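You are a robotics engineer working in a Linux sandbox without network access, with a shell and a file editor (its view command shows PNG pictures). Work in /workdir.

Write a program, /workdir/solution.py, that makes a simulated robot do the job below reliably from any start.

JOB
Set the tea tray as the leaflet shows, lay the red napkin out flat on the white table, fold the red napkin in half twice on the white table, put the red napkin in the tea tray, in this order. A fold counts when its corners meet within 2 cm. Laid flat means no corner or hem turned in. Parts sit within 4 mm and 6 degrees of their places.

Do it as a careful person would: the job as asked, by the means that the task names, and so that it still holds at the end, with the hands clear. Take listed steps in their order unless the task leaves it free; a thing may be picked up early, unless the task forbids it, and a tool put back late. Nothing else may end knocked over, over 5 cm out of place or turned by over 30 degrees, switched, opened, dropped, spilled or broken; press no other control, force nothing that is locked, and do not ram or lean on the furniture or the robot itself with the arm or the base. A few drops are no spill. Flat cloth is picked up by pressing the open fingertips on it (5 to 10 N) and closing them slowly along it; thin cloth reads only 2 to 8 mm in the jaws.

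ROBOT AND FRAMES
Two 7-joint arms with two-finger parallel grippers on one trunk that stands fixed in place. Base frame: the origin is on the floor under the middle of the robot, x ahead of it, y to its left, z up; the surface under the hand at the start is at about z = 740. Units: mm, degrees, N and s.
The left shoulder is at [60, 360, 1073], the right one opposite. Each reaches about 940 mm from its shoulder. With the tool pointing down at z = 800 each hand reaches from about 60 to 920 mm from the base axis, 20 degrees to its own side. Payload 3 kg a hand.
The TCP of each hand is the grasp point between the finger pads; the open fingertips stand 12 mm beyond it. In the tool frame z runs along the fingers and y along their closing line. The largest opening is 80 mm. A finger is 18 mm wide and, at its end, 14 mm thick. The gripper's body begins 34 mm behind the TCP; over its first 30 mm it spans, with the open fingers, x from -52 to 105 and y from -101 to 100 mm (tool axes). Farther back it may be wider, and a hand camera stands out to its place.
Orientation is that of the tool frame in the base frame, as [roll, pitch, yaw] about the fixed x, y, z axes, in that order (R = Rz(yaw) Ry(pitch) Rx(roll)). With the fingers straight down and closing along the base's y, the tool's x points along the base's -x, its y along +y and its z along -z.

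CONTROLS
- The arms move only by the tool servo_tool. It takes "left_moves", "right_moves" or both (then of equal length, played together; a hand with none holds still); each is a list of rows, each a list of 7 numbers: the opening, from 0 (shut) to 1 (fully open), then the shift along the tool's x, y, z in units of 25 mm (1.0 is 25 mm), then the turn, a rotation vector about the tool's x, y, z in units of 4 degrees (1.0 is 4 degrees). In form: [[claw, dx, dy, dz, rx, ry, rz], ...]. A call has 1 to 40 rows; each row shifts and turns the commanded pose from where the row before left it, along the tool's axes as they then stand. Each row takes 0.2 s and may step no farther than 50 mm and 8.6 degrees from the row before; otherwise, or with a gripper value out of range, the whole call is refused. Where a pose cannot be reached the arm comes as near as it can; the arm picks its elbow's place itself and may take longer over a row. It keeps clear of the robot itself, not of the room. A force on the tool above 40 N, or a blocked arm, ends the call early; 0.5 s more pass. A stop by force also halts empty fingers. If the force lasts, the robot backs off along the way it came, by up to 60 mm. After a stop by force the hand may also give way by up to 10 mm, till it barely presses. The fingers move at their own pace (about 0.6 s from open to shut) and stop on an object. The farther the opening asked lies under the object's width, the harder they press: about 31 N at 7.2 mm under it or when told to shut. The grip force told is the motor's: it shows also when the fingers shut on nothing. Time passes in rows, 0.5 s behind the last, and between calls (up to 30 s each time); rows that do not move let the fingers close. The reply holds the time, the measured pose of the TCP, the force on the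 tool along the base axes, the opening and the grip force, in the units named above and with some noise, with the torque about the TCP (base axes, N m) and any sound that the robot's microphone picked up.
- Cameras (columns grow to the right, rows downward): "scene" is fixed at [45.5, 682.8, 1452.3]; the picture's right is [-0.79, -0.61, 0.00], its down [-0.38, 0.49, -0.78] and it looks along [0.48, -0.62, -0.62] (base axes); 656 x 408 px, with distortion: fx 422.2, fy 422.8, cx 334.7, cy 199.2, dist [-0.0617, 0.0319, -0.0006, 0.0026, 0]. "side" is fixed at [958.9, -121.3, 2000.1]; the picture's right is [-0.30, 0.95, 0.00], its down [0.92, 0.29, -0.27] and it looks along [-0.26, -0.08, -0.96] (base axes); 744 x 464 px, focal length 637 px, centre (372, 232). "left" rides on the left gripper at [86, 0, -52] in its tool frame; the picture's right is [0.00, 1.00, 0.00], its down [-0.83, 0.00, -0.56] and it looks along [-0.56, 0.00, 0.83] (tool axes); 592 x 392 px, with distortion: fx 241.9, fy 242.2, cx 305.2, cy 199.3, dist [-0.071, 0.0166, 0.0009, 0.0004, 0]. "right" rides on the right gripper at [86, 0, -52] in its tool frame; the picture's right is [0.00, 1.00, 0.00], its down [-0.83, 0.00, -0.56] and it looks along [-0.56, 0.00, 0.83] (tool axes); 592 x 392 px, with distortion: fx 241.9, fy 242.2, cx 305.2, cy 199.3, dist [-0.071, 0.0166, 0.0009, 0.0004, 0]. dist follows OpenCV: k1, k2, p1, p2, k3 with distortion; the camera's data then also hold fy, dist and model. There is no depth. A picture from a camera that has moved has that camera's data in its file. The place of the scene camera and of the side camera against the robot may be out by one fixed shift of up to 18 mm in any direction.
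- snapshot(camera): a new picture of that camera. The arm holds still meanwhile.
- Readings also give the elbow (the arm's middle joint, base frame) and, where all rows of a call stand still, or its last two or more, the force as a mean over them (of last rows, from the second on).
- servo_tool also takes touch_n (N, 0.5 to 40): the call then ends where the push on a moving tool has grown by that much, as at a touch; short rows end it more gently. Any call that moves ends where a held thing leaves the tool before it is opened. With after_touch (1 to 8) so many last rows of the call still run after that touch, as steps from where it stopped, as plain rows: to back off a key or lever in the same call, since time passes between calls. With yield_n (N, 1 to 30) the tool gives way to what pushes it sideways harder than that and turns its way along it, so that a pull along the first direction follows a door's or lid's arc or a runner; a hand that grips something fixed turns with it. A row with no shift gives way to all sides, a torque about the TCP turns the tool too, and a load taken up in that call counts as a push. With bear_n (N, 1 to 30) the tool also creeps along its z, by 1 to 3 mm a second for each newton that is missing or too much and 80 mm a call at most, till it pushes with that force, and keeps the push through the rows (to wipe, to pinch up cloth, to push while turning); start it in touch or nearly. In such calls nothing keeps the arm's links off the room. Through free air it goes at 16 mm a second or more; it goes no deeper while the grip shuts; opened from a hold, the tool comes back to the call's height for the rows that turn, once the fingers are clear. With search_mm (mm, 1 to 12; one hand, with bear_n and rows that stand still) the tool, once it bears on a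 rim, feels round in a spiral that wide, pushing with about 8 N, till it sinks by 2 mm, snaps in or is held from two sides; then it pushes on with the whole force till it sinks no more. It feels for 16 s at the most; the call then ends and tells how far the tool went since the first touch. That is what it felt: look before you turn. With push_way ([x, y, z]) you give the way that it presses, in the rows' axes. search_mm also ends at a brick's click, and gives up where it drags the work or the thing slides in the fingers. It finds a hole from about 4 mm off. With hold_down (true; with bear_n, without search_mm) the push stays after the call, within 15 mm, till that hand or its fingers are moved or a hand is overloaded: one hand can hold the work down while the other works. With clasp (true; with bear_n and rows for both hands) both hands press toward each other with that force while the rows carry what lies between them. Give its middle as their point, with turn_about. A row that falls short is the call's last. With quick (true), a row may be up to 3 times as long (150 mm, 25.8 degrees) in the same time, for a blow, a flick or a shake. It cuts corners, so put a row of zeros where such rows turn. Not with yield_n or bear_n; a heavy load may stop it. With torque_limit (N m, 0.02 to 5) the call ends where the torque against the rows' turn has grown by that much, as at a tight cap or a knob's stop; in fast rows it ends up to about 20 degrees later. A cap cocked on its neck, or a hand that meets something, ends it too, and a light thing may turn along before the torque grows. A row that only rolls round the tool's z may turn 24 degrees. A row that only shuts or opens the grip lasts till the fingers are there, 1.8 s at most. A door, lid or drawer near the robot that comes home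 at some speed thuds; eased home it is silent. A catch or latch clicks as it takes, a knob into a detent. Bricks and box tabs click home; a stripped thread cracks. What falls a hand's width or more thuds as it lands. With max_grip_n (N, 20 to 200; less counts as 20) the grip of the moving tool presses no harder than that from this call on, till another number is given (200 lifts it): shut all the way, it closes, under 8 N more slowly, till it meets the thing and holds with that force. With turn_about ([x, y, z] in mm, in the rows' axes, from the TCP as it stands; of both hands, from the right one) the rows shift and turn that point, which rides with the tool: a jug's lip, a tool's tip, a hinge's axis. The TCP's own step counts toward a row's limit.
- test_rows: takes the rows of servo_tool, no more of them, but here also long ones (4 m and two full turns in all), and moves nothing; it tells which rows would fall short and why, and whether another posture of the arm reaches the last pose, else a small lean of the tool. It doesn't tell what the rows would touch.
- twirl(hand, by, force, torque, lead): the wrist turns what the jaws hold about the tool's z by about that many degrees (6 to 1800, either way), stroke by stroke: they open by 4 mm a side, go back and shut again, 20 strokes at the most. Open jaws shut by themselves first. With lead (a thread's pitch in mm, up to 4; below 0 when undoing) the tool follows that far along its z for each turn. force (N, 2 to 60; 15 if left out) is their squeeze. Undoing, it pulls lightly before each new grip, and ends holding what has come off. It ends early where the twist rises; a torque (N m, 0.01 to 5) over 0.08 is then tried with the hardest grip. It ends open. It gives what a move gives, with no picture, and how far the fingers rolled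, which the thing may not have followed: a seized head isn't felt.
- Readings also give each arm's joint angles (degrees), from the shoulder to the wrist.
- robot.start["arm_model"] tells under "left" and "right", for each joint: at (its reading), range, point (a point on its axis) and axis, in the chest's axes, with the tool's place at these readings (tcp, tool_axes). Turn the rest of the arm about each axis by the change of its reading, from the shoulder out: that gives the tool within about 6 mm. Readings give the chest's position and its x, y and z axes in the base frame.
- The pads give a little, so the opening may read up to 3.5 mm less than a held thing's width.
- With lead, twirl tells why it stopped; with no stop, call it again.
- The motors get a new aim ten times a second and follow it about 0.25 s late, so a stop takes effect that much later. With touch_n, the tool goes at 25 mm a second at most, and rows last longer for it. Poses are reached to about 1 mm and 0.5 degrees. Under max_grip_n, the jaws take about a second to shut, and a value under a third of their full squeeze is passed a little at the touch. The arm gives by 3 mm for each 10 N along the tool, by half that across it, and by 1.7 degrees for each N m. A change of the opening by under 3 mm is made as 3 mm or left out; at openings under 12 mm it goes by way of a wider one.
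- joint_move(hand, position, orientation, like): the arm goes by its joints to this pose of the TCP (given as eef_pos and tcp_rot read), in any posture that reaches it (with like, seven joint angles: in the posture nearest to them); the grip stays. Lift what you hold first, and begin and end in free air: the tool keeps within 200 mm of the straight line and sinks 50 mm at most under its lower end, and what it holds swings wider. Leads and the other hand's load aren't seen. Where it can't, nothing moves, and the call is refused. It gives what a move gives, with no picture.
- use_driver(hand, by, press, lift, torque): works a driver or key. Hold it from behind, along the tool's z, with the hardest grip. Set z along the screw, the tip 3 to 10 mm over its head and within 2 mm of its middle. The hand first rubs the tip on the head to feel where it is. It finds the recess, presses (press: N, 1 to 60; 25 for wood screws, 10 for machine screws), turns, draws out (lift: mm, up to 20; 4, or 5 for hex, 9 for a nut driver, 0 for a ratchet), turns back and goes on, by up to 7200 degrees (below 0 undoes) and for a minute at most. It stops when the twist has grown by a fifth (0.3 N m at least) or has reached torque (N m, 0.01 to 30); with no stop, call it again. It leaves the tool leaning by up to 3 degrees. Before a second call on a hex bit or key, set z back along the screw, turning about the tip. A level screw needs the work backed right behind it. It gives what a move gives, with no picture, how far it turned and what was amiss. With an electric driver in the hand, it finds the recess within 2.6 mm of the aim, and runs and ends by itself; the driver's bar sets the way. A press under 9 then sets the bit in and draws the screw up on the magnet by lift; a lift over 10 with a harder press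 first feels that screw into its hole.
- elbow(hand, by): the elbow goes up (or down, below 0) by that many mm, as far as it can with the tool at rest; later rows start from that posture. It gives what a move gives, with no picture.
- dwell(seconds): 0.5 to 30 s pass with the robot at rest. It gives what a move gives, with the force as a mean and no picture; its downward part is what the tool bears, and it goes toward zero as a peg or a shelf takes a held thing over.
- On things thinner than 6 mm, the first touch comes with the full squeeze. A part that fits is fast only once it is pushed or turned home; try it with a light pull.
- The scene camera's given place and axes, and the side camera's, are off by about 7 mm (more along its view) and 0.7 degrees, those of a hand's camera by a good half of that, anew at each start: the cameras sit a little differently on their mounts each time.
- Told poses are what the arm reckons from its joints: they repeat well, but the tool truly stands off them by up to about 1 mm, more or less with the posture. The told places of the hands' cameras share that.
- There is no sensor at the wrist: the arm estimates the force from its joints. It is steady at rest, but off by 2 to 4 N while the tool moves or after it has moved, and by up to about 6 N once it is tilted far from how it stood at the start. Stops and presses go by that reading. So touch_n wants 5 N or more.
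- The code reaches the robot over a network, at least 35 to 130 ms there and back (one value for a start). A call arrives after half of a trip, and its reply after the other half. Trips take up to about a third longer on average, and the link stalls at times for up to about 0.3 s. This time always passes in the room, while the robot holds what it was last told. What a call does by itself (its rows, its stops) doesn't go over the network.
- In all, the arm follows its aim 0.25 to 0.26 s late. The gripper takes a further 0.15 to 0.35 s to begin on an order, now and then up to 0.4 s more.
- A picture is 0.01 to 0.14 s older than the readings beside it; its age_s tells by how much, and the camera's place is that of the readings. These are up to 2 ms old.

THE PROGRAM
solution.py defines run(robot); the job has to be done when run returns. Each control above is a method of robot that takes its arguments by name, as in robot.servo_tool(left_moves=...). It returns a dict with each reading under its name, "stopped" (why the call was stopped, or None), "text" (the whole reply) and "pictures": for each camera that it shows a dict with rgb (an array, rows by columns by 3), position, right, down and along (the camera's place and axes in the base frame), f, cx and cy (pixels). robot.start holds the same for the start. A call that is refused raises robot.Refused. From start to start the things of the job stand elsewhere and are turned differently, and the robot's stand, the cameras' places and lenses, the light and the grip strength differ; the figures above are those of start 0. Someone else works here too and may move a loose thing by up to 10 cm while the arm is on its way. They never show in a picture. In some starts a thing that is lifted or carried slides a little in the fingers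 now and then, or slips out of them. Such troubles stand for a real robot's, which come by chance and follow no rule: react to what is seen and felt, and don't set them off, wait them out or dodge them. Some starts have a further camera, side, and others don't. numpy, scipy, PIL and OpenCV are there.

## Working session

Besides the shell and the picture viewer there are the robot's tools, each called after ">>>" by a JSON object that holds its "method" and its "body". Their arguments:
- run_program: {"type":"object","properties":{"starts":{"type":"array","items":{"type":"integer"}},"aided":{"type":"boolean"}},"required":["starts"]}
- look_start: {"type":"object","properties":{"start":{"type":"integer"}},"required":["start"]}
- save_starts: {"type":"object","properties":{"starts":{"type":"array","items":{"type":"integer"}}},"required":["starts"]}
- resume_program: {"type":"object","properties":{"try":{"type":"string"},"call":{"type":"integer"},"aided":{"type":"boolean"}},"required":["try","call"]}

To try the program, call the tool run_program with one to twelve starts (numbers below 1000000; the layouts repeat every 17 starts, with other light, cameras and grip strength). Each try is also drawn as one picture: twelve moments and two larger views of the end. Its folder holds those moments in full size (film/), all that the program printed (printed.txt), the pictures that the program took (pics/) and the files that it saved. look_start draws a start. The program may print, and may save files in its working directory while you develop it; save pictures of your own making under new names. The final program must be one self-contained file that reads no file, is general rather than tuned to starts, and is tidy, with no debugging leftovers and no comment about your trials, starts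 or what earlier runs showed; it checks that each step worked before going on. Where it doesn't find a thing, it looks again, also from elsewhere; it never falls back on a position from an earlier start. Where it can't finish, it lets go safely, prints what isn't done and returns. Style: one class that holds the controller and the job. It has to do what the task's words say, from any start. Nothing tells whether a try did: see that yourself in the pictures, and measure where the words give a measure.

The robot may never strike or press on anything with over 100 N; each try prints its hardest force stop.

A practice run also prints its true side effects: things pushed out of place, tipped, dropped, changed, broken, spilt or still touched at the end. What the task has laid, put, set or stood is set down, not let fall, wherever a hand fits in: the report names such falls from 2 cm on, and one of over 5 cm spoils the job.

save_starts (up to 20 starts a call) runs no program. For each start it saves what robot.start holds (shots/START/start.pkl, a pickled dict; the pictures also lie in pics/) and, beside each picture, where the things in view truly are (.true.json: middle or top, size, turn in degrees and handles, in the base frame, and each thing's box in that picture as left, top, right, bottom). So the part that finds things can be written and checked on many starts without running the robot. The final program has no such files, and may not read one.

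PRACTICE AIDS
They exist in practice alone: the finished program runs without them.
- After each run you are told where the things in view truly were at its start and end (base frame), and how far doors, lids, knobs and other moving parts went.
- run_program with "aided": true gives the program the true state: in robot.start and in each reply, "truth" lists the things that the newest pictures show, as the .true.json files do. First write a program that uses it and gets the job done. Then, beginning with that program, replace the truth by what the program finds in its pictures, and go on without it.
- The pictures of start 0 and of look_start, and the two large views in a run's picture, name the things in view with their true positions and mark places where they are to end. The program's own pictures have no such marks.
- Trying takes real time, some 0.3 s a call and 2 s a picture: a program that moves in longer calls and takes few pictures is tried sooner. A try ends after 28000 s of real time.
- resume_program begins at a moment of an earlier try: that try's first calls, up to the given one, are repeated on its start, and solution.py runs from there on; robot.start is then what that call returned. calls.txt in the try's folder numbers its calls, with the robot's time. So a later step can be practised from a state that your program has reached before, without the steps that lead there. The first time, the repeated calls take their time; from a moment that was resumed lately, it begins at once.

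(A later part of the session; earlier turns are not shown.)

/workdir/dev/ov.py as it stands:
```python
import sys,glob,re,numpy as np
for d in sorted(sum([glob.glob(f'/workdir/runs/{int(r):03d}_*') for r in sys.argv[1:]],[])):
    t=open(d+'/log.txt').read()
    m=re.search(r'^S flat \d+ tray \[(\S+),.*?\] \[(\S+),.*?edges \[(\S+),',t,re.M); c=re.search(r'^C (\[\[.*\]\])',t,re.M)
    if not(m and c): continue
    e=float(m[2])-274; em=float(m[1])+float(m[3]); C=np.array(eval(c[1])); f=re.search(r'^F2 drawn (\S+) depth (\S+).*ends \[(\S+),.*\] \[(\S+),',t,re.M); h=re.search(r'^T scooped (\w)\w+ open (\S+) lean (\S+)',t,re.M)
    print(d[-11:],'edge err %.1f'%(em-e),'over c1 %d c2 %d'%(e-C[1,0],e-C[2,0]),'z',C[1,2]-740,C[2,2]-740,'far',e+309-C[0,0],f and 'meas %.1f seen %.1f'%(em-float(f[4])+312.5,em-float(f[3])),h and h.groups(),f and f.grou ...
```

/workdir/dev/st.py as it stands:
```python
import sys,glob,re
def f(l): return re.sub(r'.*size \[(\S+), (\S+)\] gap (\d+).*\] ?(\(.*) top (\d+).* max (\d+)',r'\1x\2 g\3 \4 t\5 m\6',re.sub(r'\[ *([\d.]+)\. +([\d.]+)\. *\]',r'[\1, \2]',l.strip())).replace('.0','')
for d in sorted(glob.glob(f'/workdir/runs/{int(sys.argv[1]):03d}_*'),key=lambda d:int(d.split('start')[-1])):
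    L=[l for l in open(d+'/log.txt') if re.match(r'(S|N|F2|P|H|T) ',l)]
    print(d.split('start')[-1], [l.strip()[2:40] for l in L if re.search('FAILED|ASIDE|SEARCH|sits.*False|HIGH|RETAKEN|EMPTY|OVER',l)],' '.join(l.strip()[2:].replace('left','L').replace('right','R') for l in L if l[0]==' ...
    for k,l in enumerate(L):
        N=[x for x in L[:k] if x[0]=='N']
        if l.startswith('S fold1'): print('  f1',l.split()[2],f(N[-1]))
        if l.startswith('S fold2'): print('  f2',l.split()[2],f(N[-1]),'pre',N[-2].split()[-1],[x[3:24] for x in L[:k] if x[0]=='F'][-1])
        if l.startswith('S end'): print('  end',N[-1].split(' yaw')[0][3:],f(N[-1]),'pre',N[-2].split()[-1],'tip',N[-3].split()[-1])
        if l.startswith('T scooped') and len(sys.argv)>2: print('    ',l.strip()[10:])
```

>>> {"method": "run_program", "body": {"starts": [68,69,70,71,72,73,74,75,76,77,78,79], "aided": true}}

```text
start 68: the program ran to its end; ended at 466 s after 223 calls; force stops 0; side effects: none; picture: runs/073_start68/film.png
truly, at the start (base frame, mm): tea glass middle [531.0, 30.0, 784.0], turned -82.0 degrees; tea infuser middle [610.0, -426.0, 776.0], turned -148.0 degrees; sugar pot middle [525.0, -297.0, 768.0], turned -134.0 degrees; sugar pot lid middle [522.0, -53.0, 756.0], turned 75.0 degrees; milk jug middle [496.0, -150.0, 774.0], turned 91.0 degrees; red napkin middle [694.0, 279.0, 744.0], its own corners [[735.0, 251.0, 741.0], [798.0, 460.0, 741.0], [662.0, 246.0, 741.0], [583.0, 105.0, 741.0]], 70% lying open; white table top [775.0, -67.0, 740.0], turned 90.0 degrees; tea tray top [725.0, -112.0, 747.0], turned -90.0 degrees; tea tray middle [725.0, -160.0, 750.0], turned -90.0 degrees
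truly, at the end (base frame, mm): tea glass middle [811.0, -289.0, 791.0], turned -82.0 degrees; tea infuser middle [811.0, -288.0, 811.0], turned -148.0 degrees; sugar pot middle [724.0, -289.0, 775.0], turned -134.0 degrees; sugar pot lid middle [723.0, -289.0, 811.0], turned 165.0 degrees; milk jug middle [640.0, -290.0, 781.0], turned 92.0 degrees; red napkin middle [719.0, -92.0, 754.0], its own corners [[644.0, -14.0, 749.0], [649.0, -20.0, 750.0], [653.0, -36.0, 754.0], [648.0, -18.0, 748.0]], 25% lying open; white table top [775.0, -67.0, 740.0], turned 90.0 degrees; tea tray top [725.0, -112.0, 747.0], turned -90.0 degrees; pizza box right lid wing middle [540.0, 709.0, 741.0], turned to 0.0 degrees (shut 90.0, open 0.0); pizza box right back ear middle [531.0, 840.0, 741.0], turned to 0.0 degrees (shut 90.0, open 0.0); pizza box lid flap middle [658.0, 590.0, 741.0], turned to 0.0 degrees (shut 90.0, open 0.0); pizza box lid middle [658.0, 713.0, 741.0], turned to 0.0 degrees (shut 90.0, open 0.0)
truly, parts that move: pizza box right lid wing turns from 90 (shut) to 0 (open) degrees: 0 at the start, 0 to 0 on the way, 0 at the end; pizza box right back ear turns from 90 (shut) to 0 (open) degrees: 0 at the start, 0 to 0 on the way, 0 at the end; pizza box lid flap turns from 90 (shut) to 0 (open) degrees: 0 at the start, 0 to 0 on the way, 0 at the end; pizza box lid turns from 90 (shut) to 0 (open) degrees: 0 at the start, 0 to 0 on the way, 0 at the end; pizza box left lid wing turns from 90 (shut) to 0 (open) degrees: 0 at the start, 0 to 0 on the way, 0 at the end; pizza box back wall turns from 90 (shut) to 0 (open) degrees: -0 at the start, -0 to -0 on the way, -0 at the end

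start 69: the program ran to its end; ended at 514 s after 243 calls; force stops 0; side effects: none; picture: runs/073_start69/film.png
truly, at the start (base frame, mm): tea glass middle [505.0, -33.0, 784.0], turned 56.0 degrees; tea infuser middle [534.0, -444.0, 776.0], turned 124.0 degrees; sugar pot middle [531.0, -573.0, 768.0], turned -118.0 degrees; sugar pot lid middle [513.0, -276.0, 756.0], turned -137.0 degrees; milk jug middle [499.0, -177.0, 774.0], turned 156.0 degrees; red napkin middle [755.0, 160.0, 744.0], its own corners [[794.0, 128.0, 741.0], [869.0, 336.0, 741.0], [722.0, 129.0, 741.0], [634.0, -7.0, 741.0]], 71% lying open; white table top [775.0, -167.0, 740.0], turned 90.0 degrees; tea tray top [725.0, -212.0, 747.0], turned -90.0 degrees; tea tray middle [725.0, -260.0, 750.0], turned -90.0 degrees
truly, at the end (base frame, mm): tea glass middle [811.0, -389.0, 791.0], turned 60.0 degrees; tea infuser middle [810.0, -388.0, 811.0], turned 123.0 degrees; sugar pot middle [723.0, -389.0, 775.0], turned -118.0 degrees; sugar pot lid middle [723.0, -389.0, 811.0], turned 133.0 degrees; milk jug middle [637.0, -391.0, 781.0], turned 155.0 degrees; red napkin middle [712.0, -197.0, 749.0], its own corners [[641.0, -116.0, 749.0], [641.0, -123.0, 750.0], [642.0, -130.0, 753.0], [644.0, -121.0, 748.0]], 27% lying open; white table top [775.0, -167.0, 740.0], turned 90.0 degrees; tea tray top [725.0, -212.0, 747.0], turned -90.0 degrees; pizza box right lid wing middle [541.0, 609.0, 741.0], turned to 0.0 degrees (shut 90.0, open 0.0); pizza box lid middle [658.0, 612.0, 741.0], turned to 0.0 degrees (shut 90.0, open 0.0); pizza box lid flap middle [658.0, 490.0, 741.0], turned to 0.0 degrees (shut 90.0, open 0.0)
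truly, parts that move: pizza box right lid wing turns from 90 (shut) to 0 (open) degrees: 0 at the start, 0 to 0 on the way, 0 at the end; pizza box lid turns from 90 (shut) to 0 (open) degrees: 0 at the start, 0 to 0 on the way, 0 at the end; pizza box back wall turns from 90 (shut) to 0 (open) degrees: -0 at the start, -0 to -0 on the way, -0 at the end; pizza box lid flap turns from 90 (shut) to 0 (open) degrees: 0 at the start, 0 to 0 on the way, 0 at the end; pizza box left lid wing turns from 90 (shut) to 0 (open) degrees: 0 at the start, 0 to 0 on the way, 0 at the end

start 70: the program ran to its end; ended at 482 s after 238 calls; force stops 0; side effects: none; picture: runs/073_start70/film.png
truly, at the start (base frame, mm): tea glass middle [459.0, -109.0, 784.0], turned 72.0 degrees; tea infuser middle [479.0, -538.0, 776.0], turned -97.0 degrees; sugar pot middle [464.0, -427.0, 768.0], turned -91.0 degrees; sugar pot lid middle [456.0, -192.0, 756.0], turned 86.0 degrees; milk jug middle [457.0, -340.0, 774.0], turned -67.0 degrees; red napkin middle [684.0, 133.0, 744.0], its own corners [[712.0, 90.0, 741.0], [843.0, 268.0, 741.0], [643.0, 113.0, 741.0], [520.0, 8.0, 741.0]], 71% lying open; white table top [725.0, -217.0, 740.0], turned 90.0 degrees; tea tray top [675.0, -262.0, 747.0], turned -90.0 degrees; tea tray middle [675.0, -310.0, 750.0], turned -90.0 degrees; pizza box lid flap middle [608.0, 440.0, 741.0], turned to 0.0 degrees (shut 90.0, open 0.0)
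truly, at the end (base frame, mm): tea glass middle [762.0, -438.0, 791.0], turned 73.0 degrees; tea infuser middle [762.0, -438.0, 811.0], turned -93.0 degrees; sugar pot middle [674.0, -440.0, 775.0], turned -137.0 degrees; sugar pot lid middle [674.0, -439.0, 811.0], turned 80.0 degrees; milk jug middle [588.0, -440.0, 781.0], turned -67.0 degrees; red napkin middle [667.0, -243.0, 750.0], its own corners [[586.0, -164.0, 749.0], [594.0, -177.0, 750.0], [598.0, -188.0, 763.0], [587.0, -170.0, 748.0]], 27% lying open; white table top [725.0, -217.0, 740.0], turned 90.0 degrees; tea tray top [675.0, -262.0, 747.0], turned -90.0 degrees; pizza box right lid wing middle [490.0, 559.0, 741.0], turned to 0.0 degrees (shut 90.0, open 0.0); pizza box back wall middle [608.0, 690.0, 741.0], turned to -0.0 degrees (shut 90.0, open 0.0); pizza box lid middle [608.0, 563.0, 741.0], turned to 0.0 degrees (shut 90.0, open 0.0); pizza box lid flap middle [608.0, 440.0, 741.0], turned to 0.0 degrees (shut 90.0, open 0.0); tea tray middle [675.0, -310.0, 750.0], turned -90.0 degrees
truly, parts that move: pizza box lid flap turns from 90 (shut) to 0 (open) degrees: 0 at the start, 0 to 0 on the way, 0 at the end; pizza box lid turns from 90 (shut) to 0 (open) degrees: 0 at the start, 0 to 0 on the way, 0 at the end; pizza box right back ear turns from 90 (shut) to 0 (open) degrees: 0 at the start, 0 to 0 on the way, 0 at the end; pizza box right lid wing turns from 90 (shut) to 0 (open) degrees: 0 at the start, 0 to 0 on the way, 0 at the end; pizza box right side turns from 90 (shut) to 0 (open) degrees: 0 at the start, 0 to 0 on the way, 0 at the end; pizza box left lid wing turns from 90 (shut) to 0 (open) degrees: 0 at the start, 0 to 0 on the way, 0 at the end; pizza box left back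 ear turns from 90 (shut) to 0 (open) degrees: 0 at the start, 0 to 0 on the way, 0 at the end; pizza box back wall turns from 90 (shut) to 0 (open) degrees: -0 at the start, -0 to -0 on the way, -0 at the end

start 71: the program ran to its end; ended at 459 s after 223 calls; force stops 0; side effects: none; picture: runs/073_start71/film.png
truly, at the start (base frame, mm): tea glass middle [481.0, -27.0, 784.0], turned -146.0 degrees; tea infuser middle [570.0, -508.0, 776.0], turned 27.0 degrees; sugar pot middle [539.0, -332.0, 768.0], turned 103.0 degrees; sugar pot lid middle [539.0, -120.0, 756.0], turned -78.0 degrees; milk jug middle [511.0, -244.0, 774.0], turned 112.0 degrees; red napkin middle [669.0, 195.0, 744.0], its own corners [[701.0, 156.0, 741.0], [819.0, 341.0, 741.0], [630.0, 172.0, 741.0], [514.0, 59.0, 741.0]], 71% lying open; white table top [775.0, -167.0, 740.0], turned 90.0 degrees; tea tray top [725.0, -212.0, 747.0], turned -90.0 degrees; tea tray middle [725.0, -260.0, 750.0], turned -90.0 degrees
truly, at the end (base frame, mm): tea glass middle [812.0, -389.0, 791.0], turned -147.0 degrees; tea infuser middle [811.0, -389.0, 811.0], turned 27.0 degrees; sugar pot middle [724.0, -390.0, 775.0], turned 43.0 degrees; sugar pot lid middle [724.0, -390.0, 811.0], turned -19.0 degrees; milk jug middle [640.0, -389.0, 781.0], turned 112.0 degrees; red napkin middle [709.0, -198.0, 750.0], its own corners [[642.0, -111.0, 749.0], [644.0, -121.0, 750.0], [643.0, -132.0, 753.0], [643.0, -119.0, 748.0]], 27% lying open; white table top [775.0, -167.0, 740.0], turned 90.0 degrees; tea tray top [725.0, -212.0, 747.0], turned -90.0 degrees; pizza box right lid wing middle [540.0, 609.0, 741.0], turned to 0.0 degrees (shut 90.0, open 0.0);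 pizza box right back ear middle [531.0, 740.0, 741.0], turned to 0.0 degrees (shut 90.0, open 0.0); pizza box lid middle [658.0, 613.0, 741.0], turned to 0.0 degrees (shut 90.0, open 0.0); pizza box back wall middle [658.0, 740.0, 741.0], turned to -0.0 degrees (shut 90.0, open 0.0); pizza box lid flap middle [658.0, 490.0, 741.0], turned to 0.0 degrees (shut 90.0, open 0.0)
truly, parts that move: pizza box right lid wing turns from 90 (shut) to 0 (open) degrees: 0 at the start, 0 to 0 on the way, 0 at the end; pizza box right back ear turns from 90 (shut) to 0 (open) degrees: 0 at the start, 0 to 0 on the way, 0 at the end; pizza box lid turns from 90 (shut) to 0 (open) degrees: 0 at the start, 0 to 0 on the way, 0 at the end; pizza box back wall turns from 90 (shut) to 0 (open) degrees: -0 at the start, -0 to -0 on the way, -0 at the end; pizza box lid flap turns from 90 (shut) to 0 (open) degrees: 0 at the start, 0 to 0 on the way, 0 at the end; pizza box right side turns from 90 (shut) to 0 (open) degrees: 0 at the start, 0 to 0 on the way, 0 at the end; pizza box left lid wing turns from 90 (shut) to 0 (open) degrees: 0 at the start, 0 to 0 on the way, 0 at the end

start 72: the program ran to its end; ended at 496 s after 243 calls; force stops 0; side effects: none; picture: runs/073_start72/film.png
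truly, at the start (base frame, mm): tea glass middle [372.0, -89.0, 784.0], turned 69.0 degrees; tea infuser middle [378.0, -534.0, 776.0], turned -179.0 degrees; sugar pot middle [489.0, -608.0, 768.0], turned -135.0 degrees; sugar pot lid middle [388.0, -200.0, 756.0], turned 163.0 degrees; milk jug middle [328.0, -315.0, 774.0], turned 27.0 degrees; red napkin middle [588.0, 84.0, 744.0], its own corners [[623.0, 48.0, 741.0], [725.0, 243.0, 741.0], [551.0, 58.0, 741.0], [447.0, -65.0, 741.0]], 70% lying open; white table top [625.0, -217.0, 740.0], turned 90.0 degrees; tea tray top [575.0, -262.0, 747.0], turned -90.0 degrees; tea tray middle [575.0, -310.0, 750.0], turned -90.0 degrees; leaflet middle [846.0, -322.0, 873.0], turned -89.0 degrees
truly, at the end (base frame, mm): tea glass middle [662.0, -439.0, 791.0], turned 68.0 degrees; tea infuser middle [662.0, -438.0, 811.0], turned -179.0 degrees; sugar pot middle [574.0, -441.0, 775.0], turned -136.0 degrees; sugar pot lid middle [573.0, -440.0, 811.0], turned -122.0 degrees; milk jug middle [490.0, -440.0, 781.0], turned 27.0 degrees; red napkin middle [566.0, -248.0, 750.0], its own corners [[491.0, -165.0, 748.0], [494.0, -178.0, 750.0], [497.0, -187.0, 758.0], [495.0, -172.0, 748.0]], 27% lying open; white table top [625.0, -217.0, 740.0], turned 90.0 degrees; tea tray top [575.0, -262.0, 747.0], turned -90.0 degrees; pizza box right lid wing middle [391.0, 559.0, 741.0], turned to 0.0 degrees (shut 90.0, open 0.0); pizza box back wall middle [508.0, 689.0, 741.0], turned to -0.0 degrees (shut 90.0, open 0.0); pizza box lid middle [508.0, 562.0, 741.0], turned to 0.0 degrees (shut 90.0, open 0.0); tea tray middle [575.0, -310.0, 750.0], turned -90.0 degrees; pizza box lid flap middle [508.0, 440.0, 741.0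], turned to 0.0 degrees (shut 90.0, open 0.0); pizza box left back ear middle [635.0, 690.0, 741.0], turned to 0.0 degrees (shut 90.0, open 0.0); pizza box left lid wing middle [625.0, 559.0, 741.0], turned to 0.0 degrees (shut 90.0, open 0.0); pizza box left side middle [635.0, 822.0, 741.0], turned to 0.0 degrees (shut 90.0, open 0.0)
truly, parts that move: pizza box lid turns from 90 (shut) to 0 (open) degrees: 0 at the start, 0 to 0 on the way, 0 at the end; pizza box lid flap turns from 90 (shut) to 0 (open) degrees: 0 at the start, 0 to 0 on the way, 0 at the end; pizza box right lid wing turns from 90 (shut) to 0 (open) degrees: 0 at the start, 0 to 0 on the way, 0 at the end; pizza box left lid wing turns from 90 (shut) to 0 (open) degrees: 0 at the start, 0 to 0 on the way, 0 at the end; pizza box back wall turns from 90 (shut) to 0 (open) degrees: -0 at the start, -0 to -0 on the way, -0 at the end; pizza box left back ear turns from 90 (shut) to 0 (open) degrees: 0 at the start, 0 to 0 on the way, 0 at the end; pizza box left side turns from 90 (shut) to 0 (open) degrees: 0 at the start, 0 to 0 on the way, 0 at the end

start 73: the program ran to its end; ended at 466 s after 222 calls; force stops 0; side effects: none; picture: runs/073_start73/film.png
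truly, at the start (base frame, mm): tea glass middle [466.0, -47.0, 784.0], turned -137.0 degrees; tea infuser middle [492.0, -501.0, 776.0], turned -153.0 degrees; sugar pot middle [471.0, -364.0, 768.0], turned -169.0 degrees; sugar pot lid middle [452.0, -154.0, 756.0], turned -41.0 degrees; milk jug middle [461.0, -252.0, 774.0], turned 153.0 degrees; red napkin middle [624.0, 192.0, 744.0], its own corners [[663.0, 162.0, 741.0], [733.0, 370.0, 741.0], [591.0, 160.0, 741.0], [507.0, 21.0, 741.0]], 71% lying open; white table top [725.0, -167.0, 740.0], turned 90.0 degrees; tea tray top [675.0, -212.0, 747.0], turned -90.0 degrees; tea tray middle [675.0, -260.0, 750.0], turned -90.0 degrees
truly, at the end (base frame, mm): tea glass middle [762.0, -389.0, 791.0], turned -137.0 degrees; tea infuser middle [762.0, -388.0, 811.0], turned -153.0 degrees; sugar pot middle [673.0, -389.0, 775.0], turned 145.0 degrees; sugar pot lid middle [672.0, -388.0, 811.0], turned 35.0 degrees; milk jug middle [589.0, -389.0, 781.0], turned 153.0 degrees; red napkin middle [664.0, -195.0, 750.0], its own corners [[587.0, -114.0, 749.0], [593.0, -126.0, 750.0], [596.0, -135.0, 757.0], [591.0, -119.0, 748.0]], 26% lying open; white table top [725.0, -167.0, 740.0], turned 90.0 degrees; tea tray top [675.0, -212.0, 747.0], turned -90.0 degrees; pizza box right lid wing middle [490.0, 609.0, 741.0], turned to 0.0 degrees (shut 90.0, open 0.0); pizza box lid middle [608.0, 613.0, 741.0], turned to 0.0 degrees (shut 90.0, open 0.0); pizza box back wall middle [608.0, 740.0, 741.0], turned to -0.0 degrees (shut 90.0, open 0.0); pizza box lid flap middle [608.0, 490.0, 741.0], turned to 0.0 degrees (shut 90.0, open 0.0)
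truly, parts that move: pizza box right lid wing turns from 90 (shut) to 0 (open) degrees: 0 at the start, 0 to 0 on the way, 0 at the end; pizza box lid turns from 90 (shut) to 0 (open) degrees: 0 at the start, 0 to 0 on the way, 0 at the end; pizza box lid flap turns from 90 (shut) to 0 (open) degrees: 0 at the start, 0 to 0 on the way, 0 at the end; pizza box right back ear turns from 90 (shut) to 0 (open) degrees: 0 at the start, 0 to 0 on the way, 0 at the end; pizza box left lid wing turns from 90 (shut) to 0 (open) degrees: 0 at the start, 0 to 0 on the way, 0 at the end; pizza box left back ear turns from 90 (shut) to 0 (open) degrees: 0 at the start, 0 to 0 on the way, 0 at the end; pizza box back wall turns from 90 (shut) to 0 (open) degrees: -0 at the start, -0 to -0 on the way, -0 at the end

start 74: the program ran to its end; ended at 481 s after 225 calls; force stops 0; side effects: none; picture: runs/073_start74/film.png
truly, at the start (base frame, mm): tea glass middle [416.0, 10.0, 784.0], turned 124.0 degrees; tea infuser middle [437.0, -465.0, 776.0], turned 53.0 degrees; sugar pot middle [417.0, -356.0, 768.0], turned 29.0 degrees; sugar pot lid middle [424.0, -104.0, 756.0], turned 105.0 degrees; milk jug middle [437.0, -193.0, 774.0], turned 101.0 degrees; red napkin middle [546.0, 214.0, 744.0], its own corners [[584.0, 180.0, 741.0], [671.0, 381.0, 741.0], [512.0, 185.0, 741.0], [416.0, 53.0, 741.0]], 70% lying open; white table top [675.0, -117.0, 740.0], turned 90.0 degrees; tea tray top [625.0, -162.0, 747.0], turned -90.0 degrees; tea tray middle [625.0, -210.0, 750.0], turned -90.0 degrees; leaflet middle [891.0, -250.0, 873.0], turned -87.0 degrees
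truly, at the end (base frame, mm): tea glass middle [712.0, -339.0, 791.0], turned 124.0 degrees; tea infuser middle [712.0, -339.0, 811.0], turned 50.0 degrees; sugar pot middle [625.0, -339.0, 775.0], turned 29.0 degrees; sugar pot lid middle [625.0, -339.0, 811.0], turned -180.0 degrees; milk jug middle [538.0, -339.0, 781.0], turned 101.0 degrees; red napkin middle [614.0, -147.0, 750.0], its own corners [[540.0, -66.0, 749.0], [544.0, -77.0, 750.0], [548.0, -87.0, 753.0], [540.0, -74.0, 748.0]], 26% lying open; white table top [675.0, -117.0, 740.0], turned 90.0 degrees; tea tray top [625.0, -162.0, 747.0], turned -90.0 degrees; pizza box right lid wing middle [440.0, 659.0, 741.0], turned to 0.0 degrees (shut 90.0, open 0.0); pizza box lid middle [558.0, 663.0, 741.0], turned to 0.0 degrees (shut 90.0, open 0.0); pizza box lid flap middle [558.0, 540.0, 741.0], turned to 0.0 degrees (shut 90.0, open 0.0); pizza box back wall middle [558.0, 790.0, 741.0], turned to -0.0 degrees (shut 90.0, open 0.0); pizza box left lid wing middle [675.0, 659.0, 741.0], turned to 0.0 degrees (shut 90.0, open 0.0)
truly, parts that move: pizza box lid turns from 90 (shut) to 0 (open) degrees: 0 at the start, 0 to 0 on the way, 0 at the end; pizza box lid flap turns from 90 (shut) to 0 (open) degrees: 0 at the start, 0 to 0 on the way, 0 at the end; pizza box left lid wing turns from 90 (shut) to 0 (open) degrees: 0 at the start, 0 to 0 on the way, 0 at the end; pizza box right lid wing turns from 90 (shut) to 0 (open) degrees: 0 at the start, 0 to 0 on the way, 0 at the end; pizza box back wall turns from 90 (shut) to 0 (open) degrees: -0 at the start, -0 to -0 on the way, -0 at the end

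start 75: the program ran to its end; ended at 528 s after 254 calls; force stops 0; side effects: none; picture: runs/073_start75/film.png
truly, at the start (base frame, mm): tea glass middle [322.0, 116.0, 784.0], turned -125.0 degrees; tea infuser middle [422.0, -413.0, 776.0], turned 170.0 degrees; sugar pot middle [342.0, -216.0, 768.0], turned 89.0 degrees; sugar pot lid middle [290.0, 19.0, 756.0], turned -133.0 degrees; milk jug middle [325.0, -80.0, 774.0], turned 97.0 degrees; red napkin middle [442.0, 328.0, 744.0], its own corners [[479.0, 292.0, 741.0], [579.0, 487.0, 741.0], [405.0, 302.0, 741.0], [301.0, 179.0, 741.0]], 70% lying open; white table top [575.0, -17.0, 740.0], turned 90.0 degrees; tea tray top [525.0, -62.0, 747.0], turned -90.0 degrees; tea tray middle [525.0, -110.0, 750.0], turned -90.0 degrees; leaflet middle [782.0, -232.0, 873.0], turned -88.0 degrees
truly, at the end (base frame, mm): tea glass middle [611.0, -239.0, 791.0], turned -125.0 degrees; tea infuser middle [611.0, -240.0, 811.0], turned 170.0 degrees; sugar pot middle [524.0, -239.0, 775.0], turned -1.0 degrees; sugar pot lid middle [524.0, -239.0, 811.0], turned -88.0 degrees; milk jug middle [438.0, -238.0, 781.0], turned 97.0 degrees; red napkin middle [512.0, -43.0, 751.0], its own corners [[438.0, 38.0, 755.0], [458.0, 41.0, 751.0], [440.0, 14.0, 754.0], [444.0, 32.0, 751.0]], 27% lying open; white table top [575.0, -17.0, 740.0], turned 90.0 degrees; tea tray top [525.0, -62.0, 747.0], turned -90.0 degrees; pizza box lid flap middle [458.0, 640.0, 741.0], turned to 0.0 degrees (shut 90.0, open 0.0); pizza box right lid wing middle [340.0, 759.0, 741.0], turned to 0.0 degrees (shut 90.0, open 0.0); pizza box lid middle [458.0, 763.0, 741.0], turned to 0.0 degrees (shut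 90.0, open 0.0); pizza box left lid wing middle [575.0, 759.0, 741.0], turned to 0.0 degrees (shut 90.0, open 0.0); pizza box back wall middle [458.0, 890.0, 741.0], turned to -0.0 degrees (shut 90.0, open 0.0); pizza box left back ear middle [585.0, 890.0, 741.0], turned to 0.0 degrees (shut 90.0, open 0.0)
truly, parts that move: pizza box lid flap turns from 90 (shut) to 0 (open) degrees: 0 at the start, 0 to 0 on the way, 0 at the end; pizza box right lid wing turns from 90 (shut) to 0 (open) degrees: 0 at the start, 0 to 0 on the way, 0 at the end; pizza box lid turns from 90 (shut) to 0 (open) degrees: 0 at the start, 0 to 0 on the way, 0 at the end; pizza box left lid wing turns from 90 (shut) to 0 (open) degrees: 0 at the start, 0 to 0 on the way, 0 at the end; pizza box left back ear turns from 90 (shut) to 0 (open) degrees: 0 at the start, 0 to 0 on the way, 0 at the end; pizza box back wall turns from 90 (shut) to 0 (open) degrees: -0 at the start, -0 to -0 on the way, -0 at the end

start 76: the program ran to its end; ended at 490 s after 235 calls; force stops 0; side effects: none; picture: runs/073_start76/film.png
truly, at the start (base frame, mm): tea glass middle [434.0, -35.0, 784.0], turned 114.0 degrees; tea infuser middle [467.0, -451.0, 776.0], turned 146.0 degrees; sugar pot middle [435.0, -319.0, 768.0], turned 94.0 degrees; sugar pot lid middle [401.0, -123.0, 756.0], turned 78.0 degrees; milk jug middle [443.0, -208.0, 774.0], turned -90.0 degrees; red napkin middle [637.0, 171.0, 744.0], its own corners [[671.0, 133.0, 741.0], [777.0, 326.0, 741.0], [600.0, 146.0, 741.0], [492.0, 25.0, 741.0]], 70% lying open; white table top [675.0, -117.0, 740.0], turned 90.0 degrees; tea tray top [625.0, -162.0, 747.0], turned -90.0 degrees; tea tray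 middle [625.0, -210.0, 750.0], turned -90.0 degrees; leaflet middle [892.0, -188.0, 873.0], turned -89.0 degrees
truly, at the end (base frame, mm): tea glass middle [712.0, -338.0, 791.0], turned 114.0 degrees; tea infuser middle [711.0, -337.0, 811.0], turned 146.0 degrees; sugar pot middle [625.0, -339.0, 775.0], turned 65.0 degrees; sugar pot lid middle [624.0, -338.0, 811.0], turned 123.0 degrees; milk jug middle [539.0, -339.0, 781.0], turned -90.0 degrees; red napkin middle [615.0, -147.0, 750.0], its own corners [[537.0, -66.0, 748.0], [544.0, -79.0, 750.0], [549.0, -87.0, 759.0], [538.0, -72.0, 748.0]], 26% lying open; white table top [675.0, -117.0, 740.0], turned 90.0 degrees; tea tray top [625.0, -162.0, 747.0], turned -90.0 degrees; pizza box right lid wing middle [440.0, 659.0, 741.0], turned to 0.0 degrees (shut 90.0, open 0.0); pizza box right back ear middle [431.0, 790.0, 741.0], turned to 0.0 degrees (shut 90.0, open 0.0); pizza box lid middle [558.0, 663.0, 741.0], turned to 0.0 degrees (shut 90.0, open 0.0); pizza box lid flap middle [558.0, 540.0, 741.0], turned to 0.0 degrees (shut 90.0, open 0.0); pizza box back wall middle [558.0, 790.0, 741.0], turned to -0.0 degrees (shut 90.0, open 0.0); pizza box left lid wing middle [675.0, 659.0, 741.0], turned to 0.0 degrees (shut 90.0, open 0.0)
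truly, parts that move: pizza box right lid wing turns from 90 (shut) to 0 (open) degrees: 0 at the start, 0 to 0 on the way, 0 at the end; pizza box right back ear turns from 90 (shut) to 0 (open) degrees: 0 at the start, 0 to 0 on the way, 0 at the end; pizza box lid turns from 90 (shut) to 0 (open) degrees: 0 at the start, 0 to 0 on the way, 0 at the end; pizza box lid flap turns from 90 (shut) to 0 (open) degrees: 0 at the start, 0 to 0 on the way, 0 at the end; pizza box back wall turns from 90 (shut) to 0 (open) degrees: -0 at the start, -0 to -0 on the way, -0 at the end; pizza box left lid wing turns from 90 (shut) to 0 (open) degrees: 0 at the start, 0 to 0 on the way, 0 at the end

start 77: the program ran to its end; ended at 509 s after 239 calls; force stops 0; side effects: none; picture: runs/073_start77/film.png
truly, at the start (base frame, mm): tea glass middle [511.0, -114.0, 784.0], turned -93.0 degrees; tea infuser middle [504.0, -400.0, 776.0], turned 177.0 degrees; sugar pot middle [654.0, -578.0, 768.0], turned -51.0 degrees; sugar pot lid middle [539.0, -194.0, 756.0], turned 80.0 degrees; milk jug middle [540.0, -300.0, 774.0], turned 167.0 degrees; red napkin middle [666.0, 147.0, 744.0], its own corners [[705.0, 116.0, 741.0], [780.0, 322.0, 741.0], [633.0, 117.0, 741.0], [545.0, -21.0, 741.0]], 70% lying open; white table top [775.0, -217.0, 740.0], turned 90.0 degrees; tea tray top [725.0, -262.0, 747.0], turned -90.0 degrees; tea tray middle [725.0, -310.0, 750.0], turned -90.0 degrees
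truly, at the end (base frame, mm): tea glass middle [812.0, -438.0, 791.0], turned -92.0 degrees; tea infuser middle [814.0, -438.0, 811.0], turned 177.0 degrees; sugar pot middle [725.0, -438.0, 775.0], turned -52.0 degrees; sugar pot lid middle [725.0, -438.0, 811.0], turned 86.0 degrees; milk jug middle [638.0, -439.0, 781.0], turned 167.0 degrees; red napkin middle [719.0, -244.0, 750.0], its own corners [[639.0, -163.0, 749.0], [647.0, -170.0, 750.0], [651.0, -188.0, 763.0], [643.0, -171.0, 748.0]], 27% lying open; white table top [775.0, -217.0, 740.0], turned 90.0 degrees; tea tray top [725.0, -262.0, 747.0], turned -90.0 degrees; pizza box right lid wing middle [540.0, 559.0, 741.0], turned to 0.0 degrees (shut 90.0, open 0.0); pizza box back wall middle [658.0, 690.0, 741.0], turned to -0.0 degrees (shut 90.0, open 0.0); pizza box lid middle [658.0, 563.0, 741.0], turned to 0.0 degrees (shut 90.0, open 0.0)
truly, parts that move: pizza box right lid wing turns from 90 (shut) to 0 (open) degrees: 0 at the start, 0 to 0 on the way, 0 at the end; pizza box back wall turns from 90 (shut) to 0 (open) degrees: -0 at the start, -0 to -0 on the way, -0 at the end; pizza box lid turns from 90 (shut) to 0 (open) degrees: 0 at the start, 0 to 0 on the way, 0 at the end; pizza box lid flap turns from 90 (shut) to 0 (open) degrees: 0 at the start, 0 to 0 on the way, 0 at the end; pizza box left lid wing turns from 90 (shut) to 0 (open) degrees: 0 at the start, 0 to 0 on the way, 0 at the end; pizza box right back ear turns from 90 (shut) to 0 (open) degrees: 0 at the start, 0 to 0 on the way, 0 at the end

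start 78: the program ran to its end; ended at 471 s after 226 calls; force stops 0; side effects: none; picture: runs/073_start78/film.png
truly, at the start (base frame, mm): tea glass middle [419.0, 82.0, 784.0], turned -104.0 degrees; tea infuser middle [539.0, -453.0, 776.0], turned 56.0 degrees; sugar pot middle [481.0, -341.0, 768.0], turned 2.0 degrees; sugar pot lid middle [477.0, -37.0, 756.0], turned 53.0 degrees; milk jug middle [488.0, -256.0, 774.0], turned -174.0 degrees; red napkin middle [611.0, 226.0, 744.0], its own corners [[643.0, 189.0, 741.0], [757.0, 375.0, 741.0], [572.0, 202.0, 741.0], [460.0, 85.0, 741.0]], 72% lying open; white table top [725.0, -117.0, 740.0], turned 90.0 degrees; tea tray top [675.0, -162.0, 747.0], turned -90.0 degrees; tea tray middle [675.0, -210.0, 750.0], turned -90.0 degrees
truly, at the end (base frame, mm): tea glass middle [761.0, -339.0, 791.0], turned -104.0 degrees; tea infuser middle [760.0, -338.0, 811.0], turned 56.0 degrees; sugar pot middle [674.0, -338.0, 775.0], turned -44.0 degrees; sugar pot lid middle [674.0, -338.0, 811.0], turned 54.0 degrees; milk jug middle [589.0, -338.0, 781.0], turned -175.0 degrees; red napkin middle [664.0, -152.0, 751.0], its own corners [[590.0, -65.0, 750.0], [594.0, -82.0, 750.0], [595.0, -89.0, 755.0], [595.0, -71.0, 748.0]], 26% lying open; white table top [725.0, -117.0, 740.0], turned 90.0 degrees; tea tray top [675.0, -162.0, 747.0], turned -90.0 degrees; pizza box right lid wing middle [490.0, 659.0, 741.0], turned to 0.0 degrees (shut 90.0, open 0.0); pizza box right back ear middle [481.0, 790.0, 741.0], turned to 0.0 degrees (shut 90.0, open 0.0); pizza box lid middle [608.0, 663.0, 741.0], turned to 0.0 degrees (shut 90.0, open 0.0); pizza box lid flap middle [608.0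, 540.0, 741.0], turned to 0.0 degrees (shut 90.0, open 0.0); pizza box back wall middle [608.0, 790.0, 741.0], turned to -0.0 degrees (shut 90.0, open 0.0)
truly, parts that move: pizza box right lid wing turns from 90 (shut) to 0 (open) degrees: 0 at the start, 0 to 0 on the way, 0 at the end; pizza box right back ear turns from 90 (shut) to 0 (open) degrees: 0 at the start, 0 to 0 on the way, 0 at the end; pizza box lid turns from 90 (shut) to 0 (open) degrees: 0 at the start, 0 to 0 on the way, 0 at the end; pizza box lid flap turns from 90 (shut) to 0 (open) degrees: 0 at the start, 0 to 0 on the way, 0 at the end; pizza box back wall turns from 90 (shut) to 0 (open) degrees: -0 at the start, -0 to -0 on the way, -0 at the end; pizza box right side turns from 90 (shut) to 0 (open) degrees: 0 at the start, 0 to 0 on the way, 0 at the end; pizza box left lid wing turns from 90 (shut) to 0 (open) degrees: 0 at the start, 0 to 0 on the way, 0 at the end

start 79: the program ran to its end; ended at 466 s after 226 calls; force stops 0; side effects: none; picture: runs/073_start79/film.png
truly, at the start (base frame, mm): tea glass middle [480.0, 72.0, 784.0], turned 149.0 degrees; tea infuser middle [481.0, -365.0, 776.0], turned 76.0 degrees; sugar pot middle [462.0, -239.0, 768.0], turned 86.0 degrees; sugar pot lid middle [483.0, -22.0, 756.0], turned 60.0 degrees; milk jug middle [468.0, -133.0, 774.0], turned -178.0 degrees; red napkin middle [623.0, 288.0, 744.0], its own corners [[662.0, 258.0, 741.0], [736.0, 464.0, 741.0], [589.0, 257.0, 741.0], [503.0, 120.0, 741.0]], 71% lying open; white table top [725.0, -67.0, 740.0], turned 90.0 degrees; tea tray top [675.0, -112.0, 747.0], turned -90.0 degrees; tea tray middle [675.0, -160.0, 750.0], turned -90.0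 degrees; leaflet middle [934.0, -174.0, 873.0], turned -87.0 degrees
truly, at the end (base frame, mm): tea glass middle [761.0, -290.0, 791.0], turned 149.0 degrees; tea infuser middle [762.0, -290.0, 811.0], turned 76.0 degrees; sugar pot middle [675.0, -290.0, 775.0], turned 55.0 degrees; sugar pot lid middle [674.0, -289.0, 811.0], turned 149.0 degrees; milk jug middle [588.0, -289.0, 781.0], turned -178.0 degrees; red napkin middle [665.0, -98.0, 750.0], its own corners [[590.0, -16.0, 749.0], [592.0, -28.0, 749.0], [595.0, -39.0, 753.0], [592.0, -21.0, 748.0]], 26% lying open; white table top [725.0, -67.0, 740.0], turned 90.0 degrees; tea tray top [675.0, -112.0, 747.0], turned -90.0 degrees; pizza box right lid wing middle [491.0, 709.0, 741.0], turned to 0.0 degrees (shut 90.0, open 0.0); pizza box lid flap middle [608.0, 590.0, 741.0], turned to 0.0 degrees (shut 90.0, open 0.0); pizza box lid middle [608.0, 712.0, 741.0], turned to 0.0 degrees (shut 90.0, open 0.0)
truly, parts that move: pizza box right lid wing turns from 90 (shut) to 0 (open) degrees: 0 at the start, 0 to 0 on the way, 0 at the end; pizza box lid flap turns from 90 (shut) to 0 (open) degrees: 0 at the start, 0 to 0 on the way, 0 at the end; pizza box lid turns from 90 (shut) to 0 (open) degrees: 0 at the start, 0 to 0 on the way, 0 at the end; pizza box back wall turns from 90 (shut) to 0 (open) degrees: -0 at the start, -0 to -0 on the way, -0 at the end; pizza box left lid wing turns from 90 (shut) to 0 (open) degrees: 0 at the start, 0 to 0 on the way, 0 at the end
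```

```bash
cd /workdir; python3 dev/st.py 73 x; python3 dev/ov.py 73
```

```text
68 [] L 2.3 R 1.9 L 2.3 R 3.0
  f1 156 160x323 g10 (-27,-310,2) (0,0,2) (-8,7,1) (-31,-304,1) t755 m318
     left open 2.3 lean 32 (62,-20,24) (50,-28,15)
  f2 188 165x164 g6 (2,8,2) (0,0,3) (-15,-3,7) (-4,4,1) t761 m21 pre 21 drawn 25.9 depth 47.5
     right open 3.0 lean 32 (-4,0,26) (-7,-1,25) (1,0,13) (-2,0,20)
  end [ 6. 67.] 173x167 g18 (-5,6,9) (0,0,10) (4,-16,14) (-1,2,8) t779 m24 pre 25 tip 23
69 ['SEARCH tea glass'] L 2.0 R 2.0 L 2.3 R 3.1
  f1 176 159x321 g10 (-12,-312,2) (0,0,2) (-6,10,1) (-17,-305,1) t755 m322
     left open 2.3 lean 32 (73,-16,12) (67,-23,14)
  f2 208 165x162 g9 (5,1,2) (0,0,3) (-5,-1,6) (-2,-4,1) t759 m11 pre 11 drawn -0.0 depth 20.0
     right open 3.1 lean 32 (-4,0,28) (0,0,29) (4,0,25) (-2,1,19)
  end [-8. 60.] 166x166 g7 (0,7,9) (0,0,10) (1,-7,13) (3,2,8) t762 m15 pre 22 tip 14
70 ['HIGH sugar pot lid 4.9', 'HIGH sugar pot lid 5.3', 'HIGH sugar pot lid 5.5', 'HIGH sugar pot lid 4.7', 'HIGH sugar pot lid 6.4', 'HIGH sugar pot lid 6.5', 'sits sugar pot lid True high 6.5 RETAK'] L 2.0 R 2.0 R 2.2 R 2.9
  f1 171 159x321 g9 (-6,-312,2) (0,0,2) (-5,10,1) (-11,-305,1) t754 m322
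     right open 2.2 lean 32 (-65,34,16) (-52,45,8)
  f2 205 166x163 g8 (9,5,2) (0,0,3) (-8,-1,8) (3,1,1) t758 m19 pre 19 drawn 27.0 depth 48.8
     right open 2.9 lean 32 (-4,0,28) (1,-1,23) (6,-1,18) (-1,0,20)
  end [-1. 69.] 171x172 g12 (-8,13,9) (0,0,10) (4,-11,23) (-7,7,8) t766 m30 pre 30 tip 21
71 [] L 2.2 R 2.2 L 2.3 R 3.2
  f1 156 160x323 g9 (-22,-312,2) (0,0,2) (-5,9,1) (-25,-304,1) t754 m321
     left open 2.3 lean 32 (74,-19,12) (69,-24,14)
  f2 188 162x162 g6 (8,3,2) (0,0,3) (-8,0,9) (0,-1,1) t759 m18 pre 18 drawn 6.0 depth 25.9 
     right open 3.2 lean 33 (-4,0,30) (0,0,29) (8,0,24) (-1,0,22)
  end [-7. 60.] 171x166 g10 (-2,10,9) (0,0,10) (-1,-11,13) (-1,2,8) t766 m21 pre 21 tip 21
72 ['SEARCH tea glass', 'ASIDE milk jug'] L 2.3 R 2.3 R 2.3 R 3.0
  f1 176 160x320 g9 (7,-314,2) (0,0,2) (-5,7,1) (1,-305,1) t754 m321
     right open 2.3 lean 32 (-75,17,11) (-69,24,12)
  f2 210 162x162 g8 (12,2,2) (0,0,3) (-7,-1,6) (5,-4,1) t760 m20 pre 20 drawn 6.0 depth 26.8 
     right open 3.0 lean 32 (-6,0,26) (2,0,22) (8,0,17) (-3,0,16)
  end [ 0. 64.] 170x166 g12 (-3,13,8) (0,0,10) (3,-9,18) (1,6,8) t768 m25 pre 30 tip 20
73 [] L 2.0 R 2.0 R 2.2 R 3.1
  f1 155 159x323 g9 (-2,-313,2) (0,0,2) (-8,8,1) (-9,-306,1) t755 m321
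     right open 2.2 lean 32 (-72,14,17) (-65,16,22)
  f2 189 161x162 g7 (10,5,2) (0,0,3) (-5,-2,5) (3,-1,1) t760 m17 pre 17 drawn 10.5 depth 32.5
     right open 3.1 lean 32 (-3,0,29) (2,0,24) (5,0,20) (-1,0,18)
  end [-3. 67.] 170x168 g12 (-6,12,9) (0,0,10) (3,-9,17) (-2,7,8) t766 m24 pre 23 tip 17
74 [] L 1.9 R 1.9 R 2.1 R 2.9
  f1 158 161x324 g10 (-14,-312,2) (0,0,2) (-5,9,1) (-17,-305,1) t754 m321
     right open 2.1 lean 32 (-71,21,16) (-60,34,9)
  f2 192 159x164 g8 (8,4,2) (0,0,3) (-6,-1,9) (1,1,1) t760 m16 pre 18 drawn 7.5 depth 30.4 
     right open 2.9 lean 32 (-1,0,28) (3,0,25) (8,0,18) (2,1,21)
  end [-3. 63.] 170x165 g10 (-4,11,9) (0,0,10) (4,-10,13) (-4,3,8) t768 m23 pre 26 tip 18
75 ['right 0.9  EMPTY'] L 1.3 R 1.9 R 2.3 R 0.9  EMPTY R 3.2
  f1 166 162x321 g12 (0,-315,2) (0,0,2) (26,-8,1) (-7,-314,1) t756 m315
     right open 2.3 lean 24 (-51,17,11) (-72,20,4)
  f2 202 160x168 g9 (-1,29,2) (0,0,3) (-26,24,4) (-1,23,1) t773 m35 pre 35 drawn -0.0 depth 18.0
     right open 0.9 lean 24 (-6,-4,-1) (-23,11,0) (10,0,2) (-7,0,-1)
     right open 3.2 lean 24 (-2,-2,32) (-21,0,26) (14,0,24) (-4,0,20)
  end [-5. 67.] 171x170 g13 (-20,-3,15) (0,0,11) (-18,-27,14) (-14,-9,11) t778 m33 pre 33 tip 34
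76 [] L 2.2 R 2.2 R 2.2 R 3.4
  f1 168 159x323 g11 (-5,-313,1) (0,0,2) (-9,11,1) (-10,-305,1) t755 m324
     right open 2.2 lean 32 (-70,11,18) (-54,32,9)
  f2 202 162x164 g8 (10,5,1) (0,0,3) (-3,-4,8) (2,1,1) t760 m17 pre 17 drawn 6.0 depth 28.2 
     right open 3.4 lean 32 (-3,0,25) (1,0,20) (2,0,18) (0,0,17)
  end [-2. 65.] 172x167 g11 (-7,13,8) (0,0,10) (5,-8,19) (-6,7,8) t767 m27 pre 31 tip 18
77 ['TAKE FAILED sugar pot lid'] L 2.2 R 1.9 L 2.2 R 3.3
  f1 166 160x324 g11 (-8,-311,2) (0,0,2) (-8,9,1) (-15,-304,1) t754 m320
     left open 2.2 lean 32 (68,-18,27) (53,-31,19)
  f2 204 163x162 g7 (3,8,2) (0,0,3) (-15,-3,11) (-4,0,1) t761 m23 pre 23 drawn 23.8 depth 47.0
     right open 3.3 lean 32 (-4,1,31) (-6,-1,27) (7,0,16) (-3,1,16)
  end [ 2. 65.] 170x167 g10 (-8,7,9) (0,0,10) (4,-18,23) (-4,-1,8) t766 m31 pre 32 tip 27
78 [] L 2.0 R 2.0 L 2.4 R 3.2
  f1 159 162x322 g10 (-20,-311,2) (0,0,2) (-4,11,1) (-27,-303,1) t754 m322
     left open 2.4 lean 32 (76,-20,14) (70,-24,20)
  f2 191 161x162 g8 (14,3,2) (0,0,3) (-4,-2,9) (6,-4,1) t760 m20 pre 20 drawn 12.0 depth 33.0
     right open 3.2 lean 32 (-1,0,28) (7,0,22) (10,0,18) (0,1,17)
  end [-2. 61.] 172x169 g14 (-4,17,10) (0,0,10) (1,-7,15) (1,11,8) t766 m25 pre 25 tip 22
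79 [] L 2.1 R 2.1 L 2.4 R 3.1
  f1 159 159x323 g10 (-14,-312,2) (0,0,2) (-6,10,1) (-19,-304,1) t755 m322
     left open 2.4 lean 32 (72,-25,11) (55,-37,1)
  f2 191 164x162 g8 (11,3,2) (0,0,3) (-6,-2,10) (4,-1,1) t759 m19 pre 19 drawn 12.0 depth 33.6
     right open 3.1 lean 32 (-1,0,29) (4,0,24) (9,0,16) (0,0,21)
  end [-2. 63.] 171x165 g10 (-2,12,9) (0,0,9) (3,-11,13) (0,7,8) t767 m24 pre 24 tip 22
073_start68 edge err 0.0 over c1 12 c2 16 z 1 -7 far 14.0 meas 21.4 seen 20.2 ('l', '2.3', '32') ('25.9', '47.5')
073_start69 edge err -1.2 over c1 11 c2 17 z 2 -9 far 12.0 meas 19.7 seen 19.2 ('l', '2.3', '32') ('-0.0', '20.0')
073_start70 edge err -1.2 over c1 12 c2 19 z 1 -10 far 14.0 meas 21.6 seen 21.1 ('r', '2.2', '32') ('27.0', '48.8')
073_start71 edge err 0.0 over c1 12 c2 16 z 1 -10 far 11.0 meas 19.6 seen 19.2 ('l', '2.3', '32') ('6.0', '25.9')
073_start72 edge err -1.1 over c1 12 c2 16 z 2 -8 far 12.0 meas 20.5 seen 21.5 ('r', '2.3', '32') ('6.0', '26.8')
073_start73 edge err -0.5 over c1 12 c2 18 z 1 -8 far 13.0 meas 21.7 seen 19.7 ('r', '2.2', '32') ('10.5', '32.5')
073_start74 edge err 0.8 over c1 12 c2 17 z 0 -10 far 14.0 meas 22.7 seen 22.2 ('r', '2.1', '32') ('7.5', '30.4')
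073_start75 edge err -0.4 over c1 17 c2 11 z 1 0 far 12.0 meas 20.6 seen 17.1 ('r', '2.3', '24') ('-0.0', '18.0')
073_start76 edge err -0.8 over c1 11 c2 20 z 2 -8 far 12.0 meas 22.0 seen 21.5 ('r', '2.2', '32') ('6.0', '28.2')
073_start77 edge err 1.0 over c1 13 c2 17 z 0 -11 far 11.0 meas 23.1 seen 20.7 ('l', '2.2', '32') ('23.8', '47.0')
073_start78 edge err -1.1 over c1 13 c2 19 z 1 -11 far 13.0 meas 20.9 seen 20.4 ('l', '2.4', '32') ('12.0', '33.0')
073_start79 edge err 0.2 over c1 13 c2 18 z 0 -11 far 14.0 meas 21.4 seen 20.1 ('l', '2.4', '32') ('12.0', '33.6')
```

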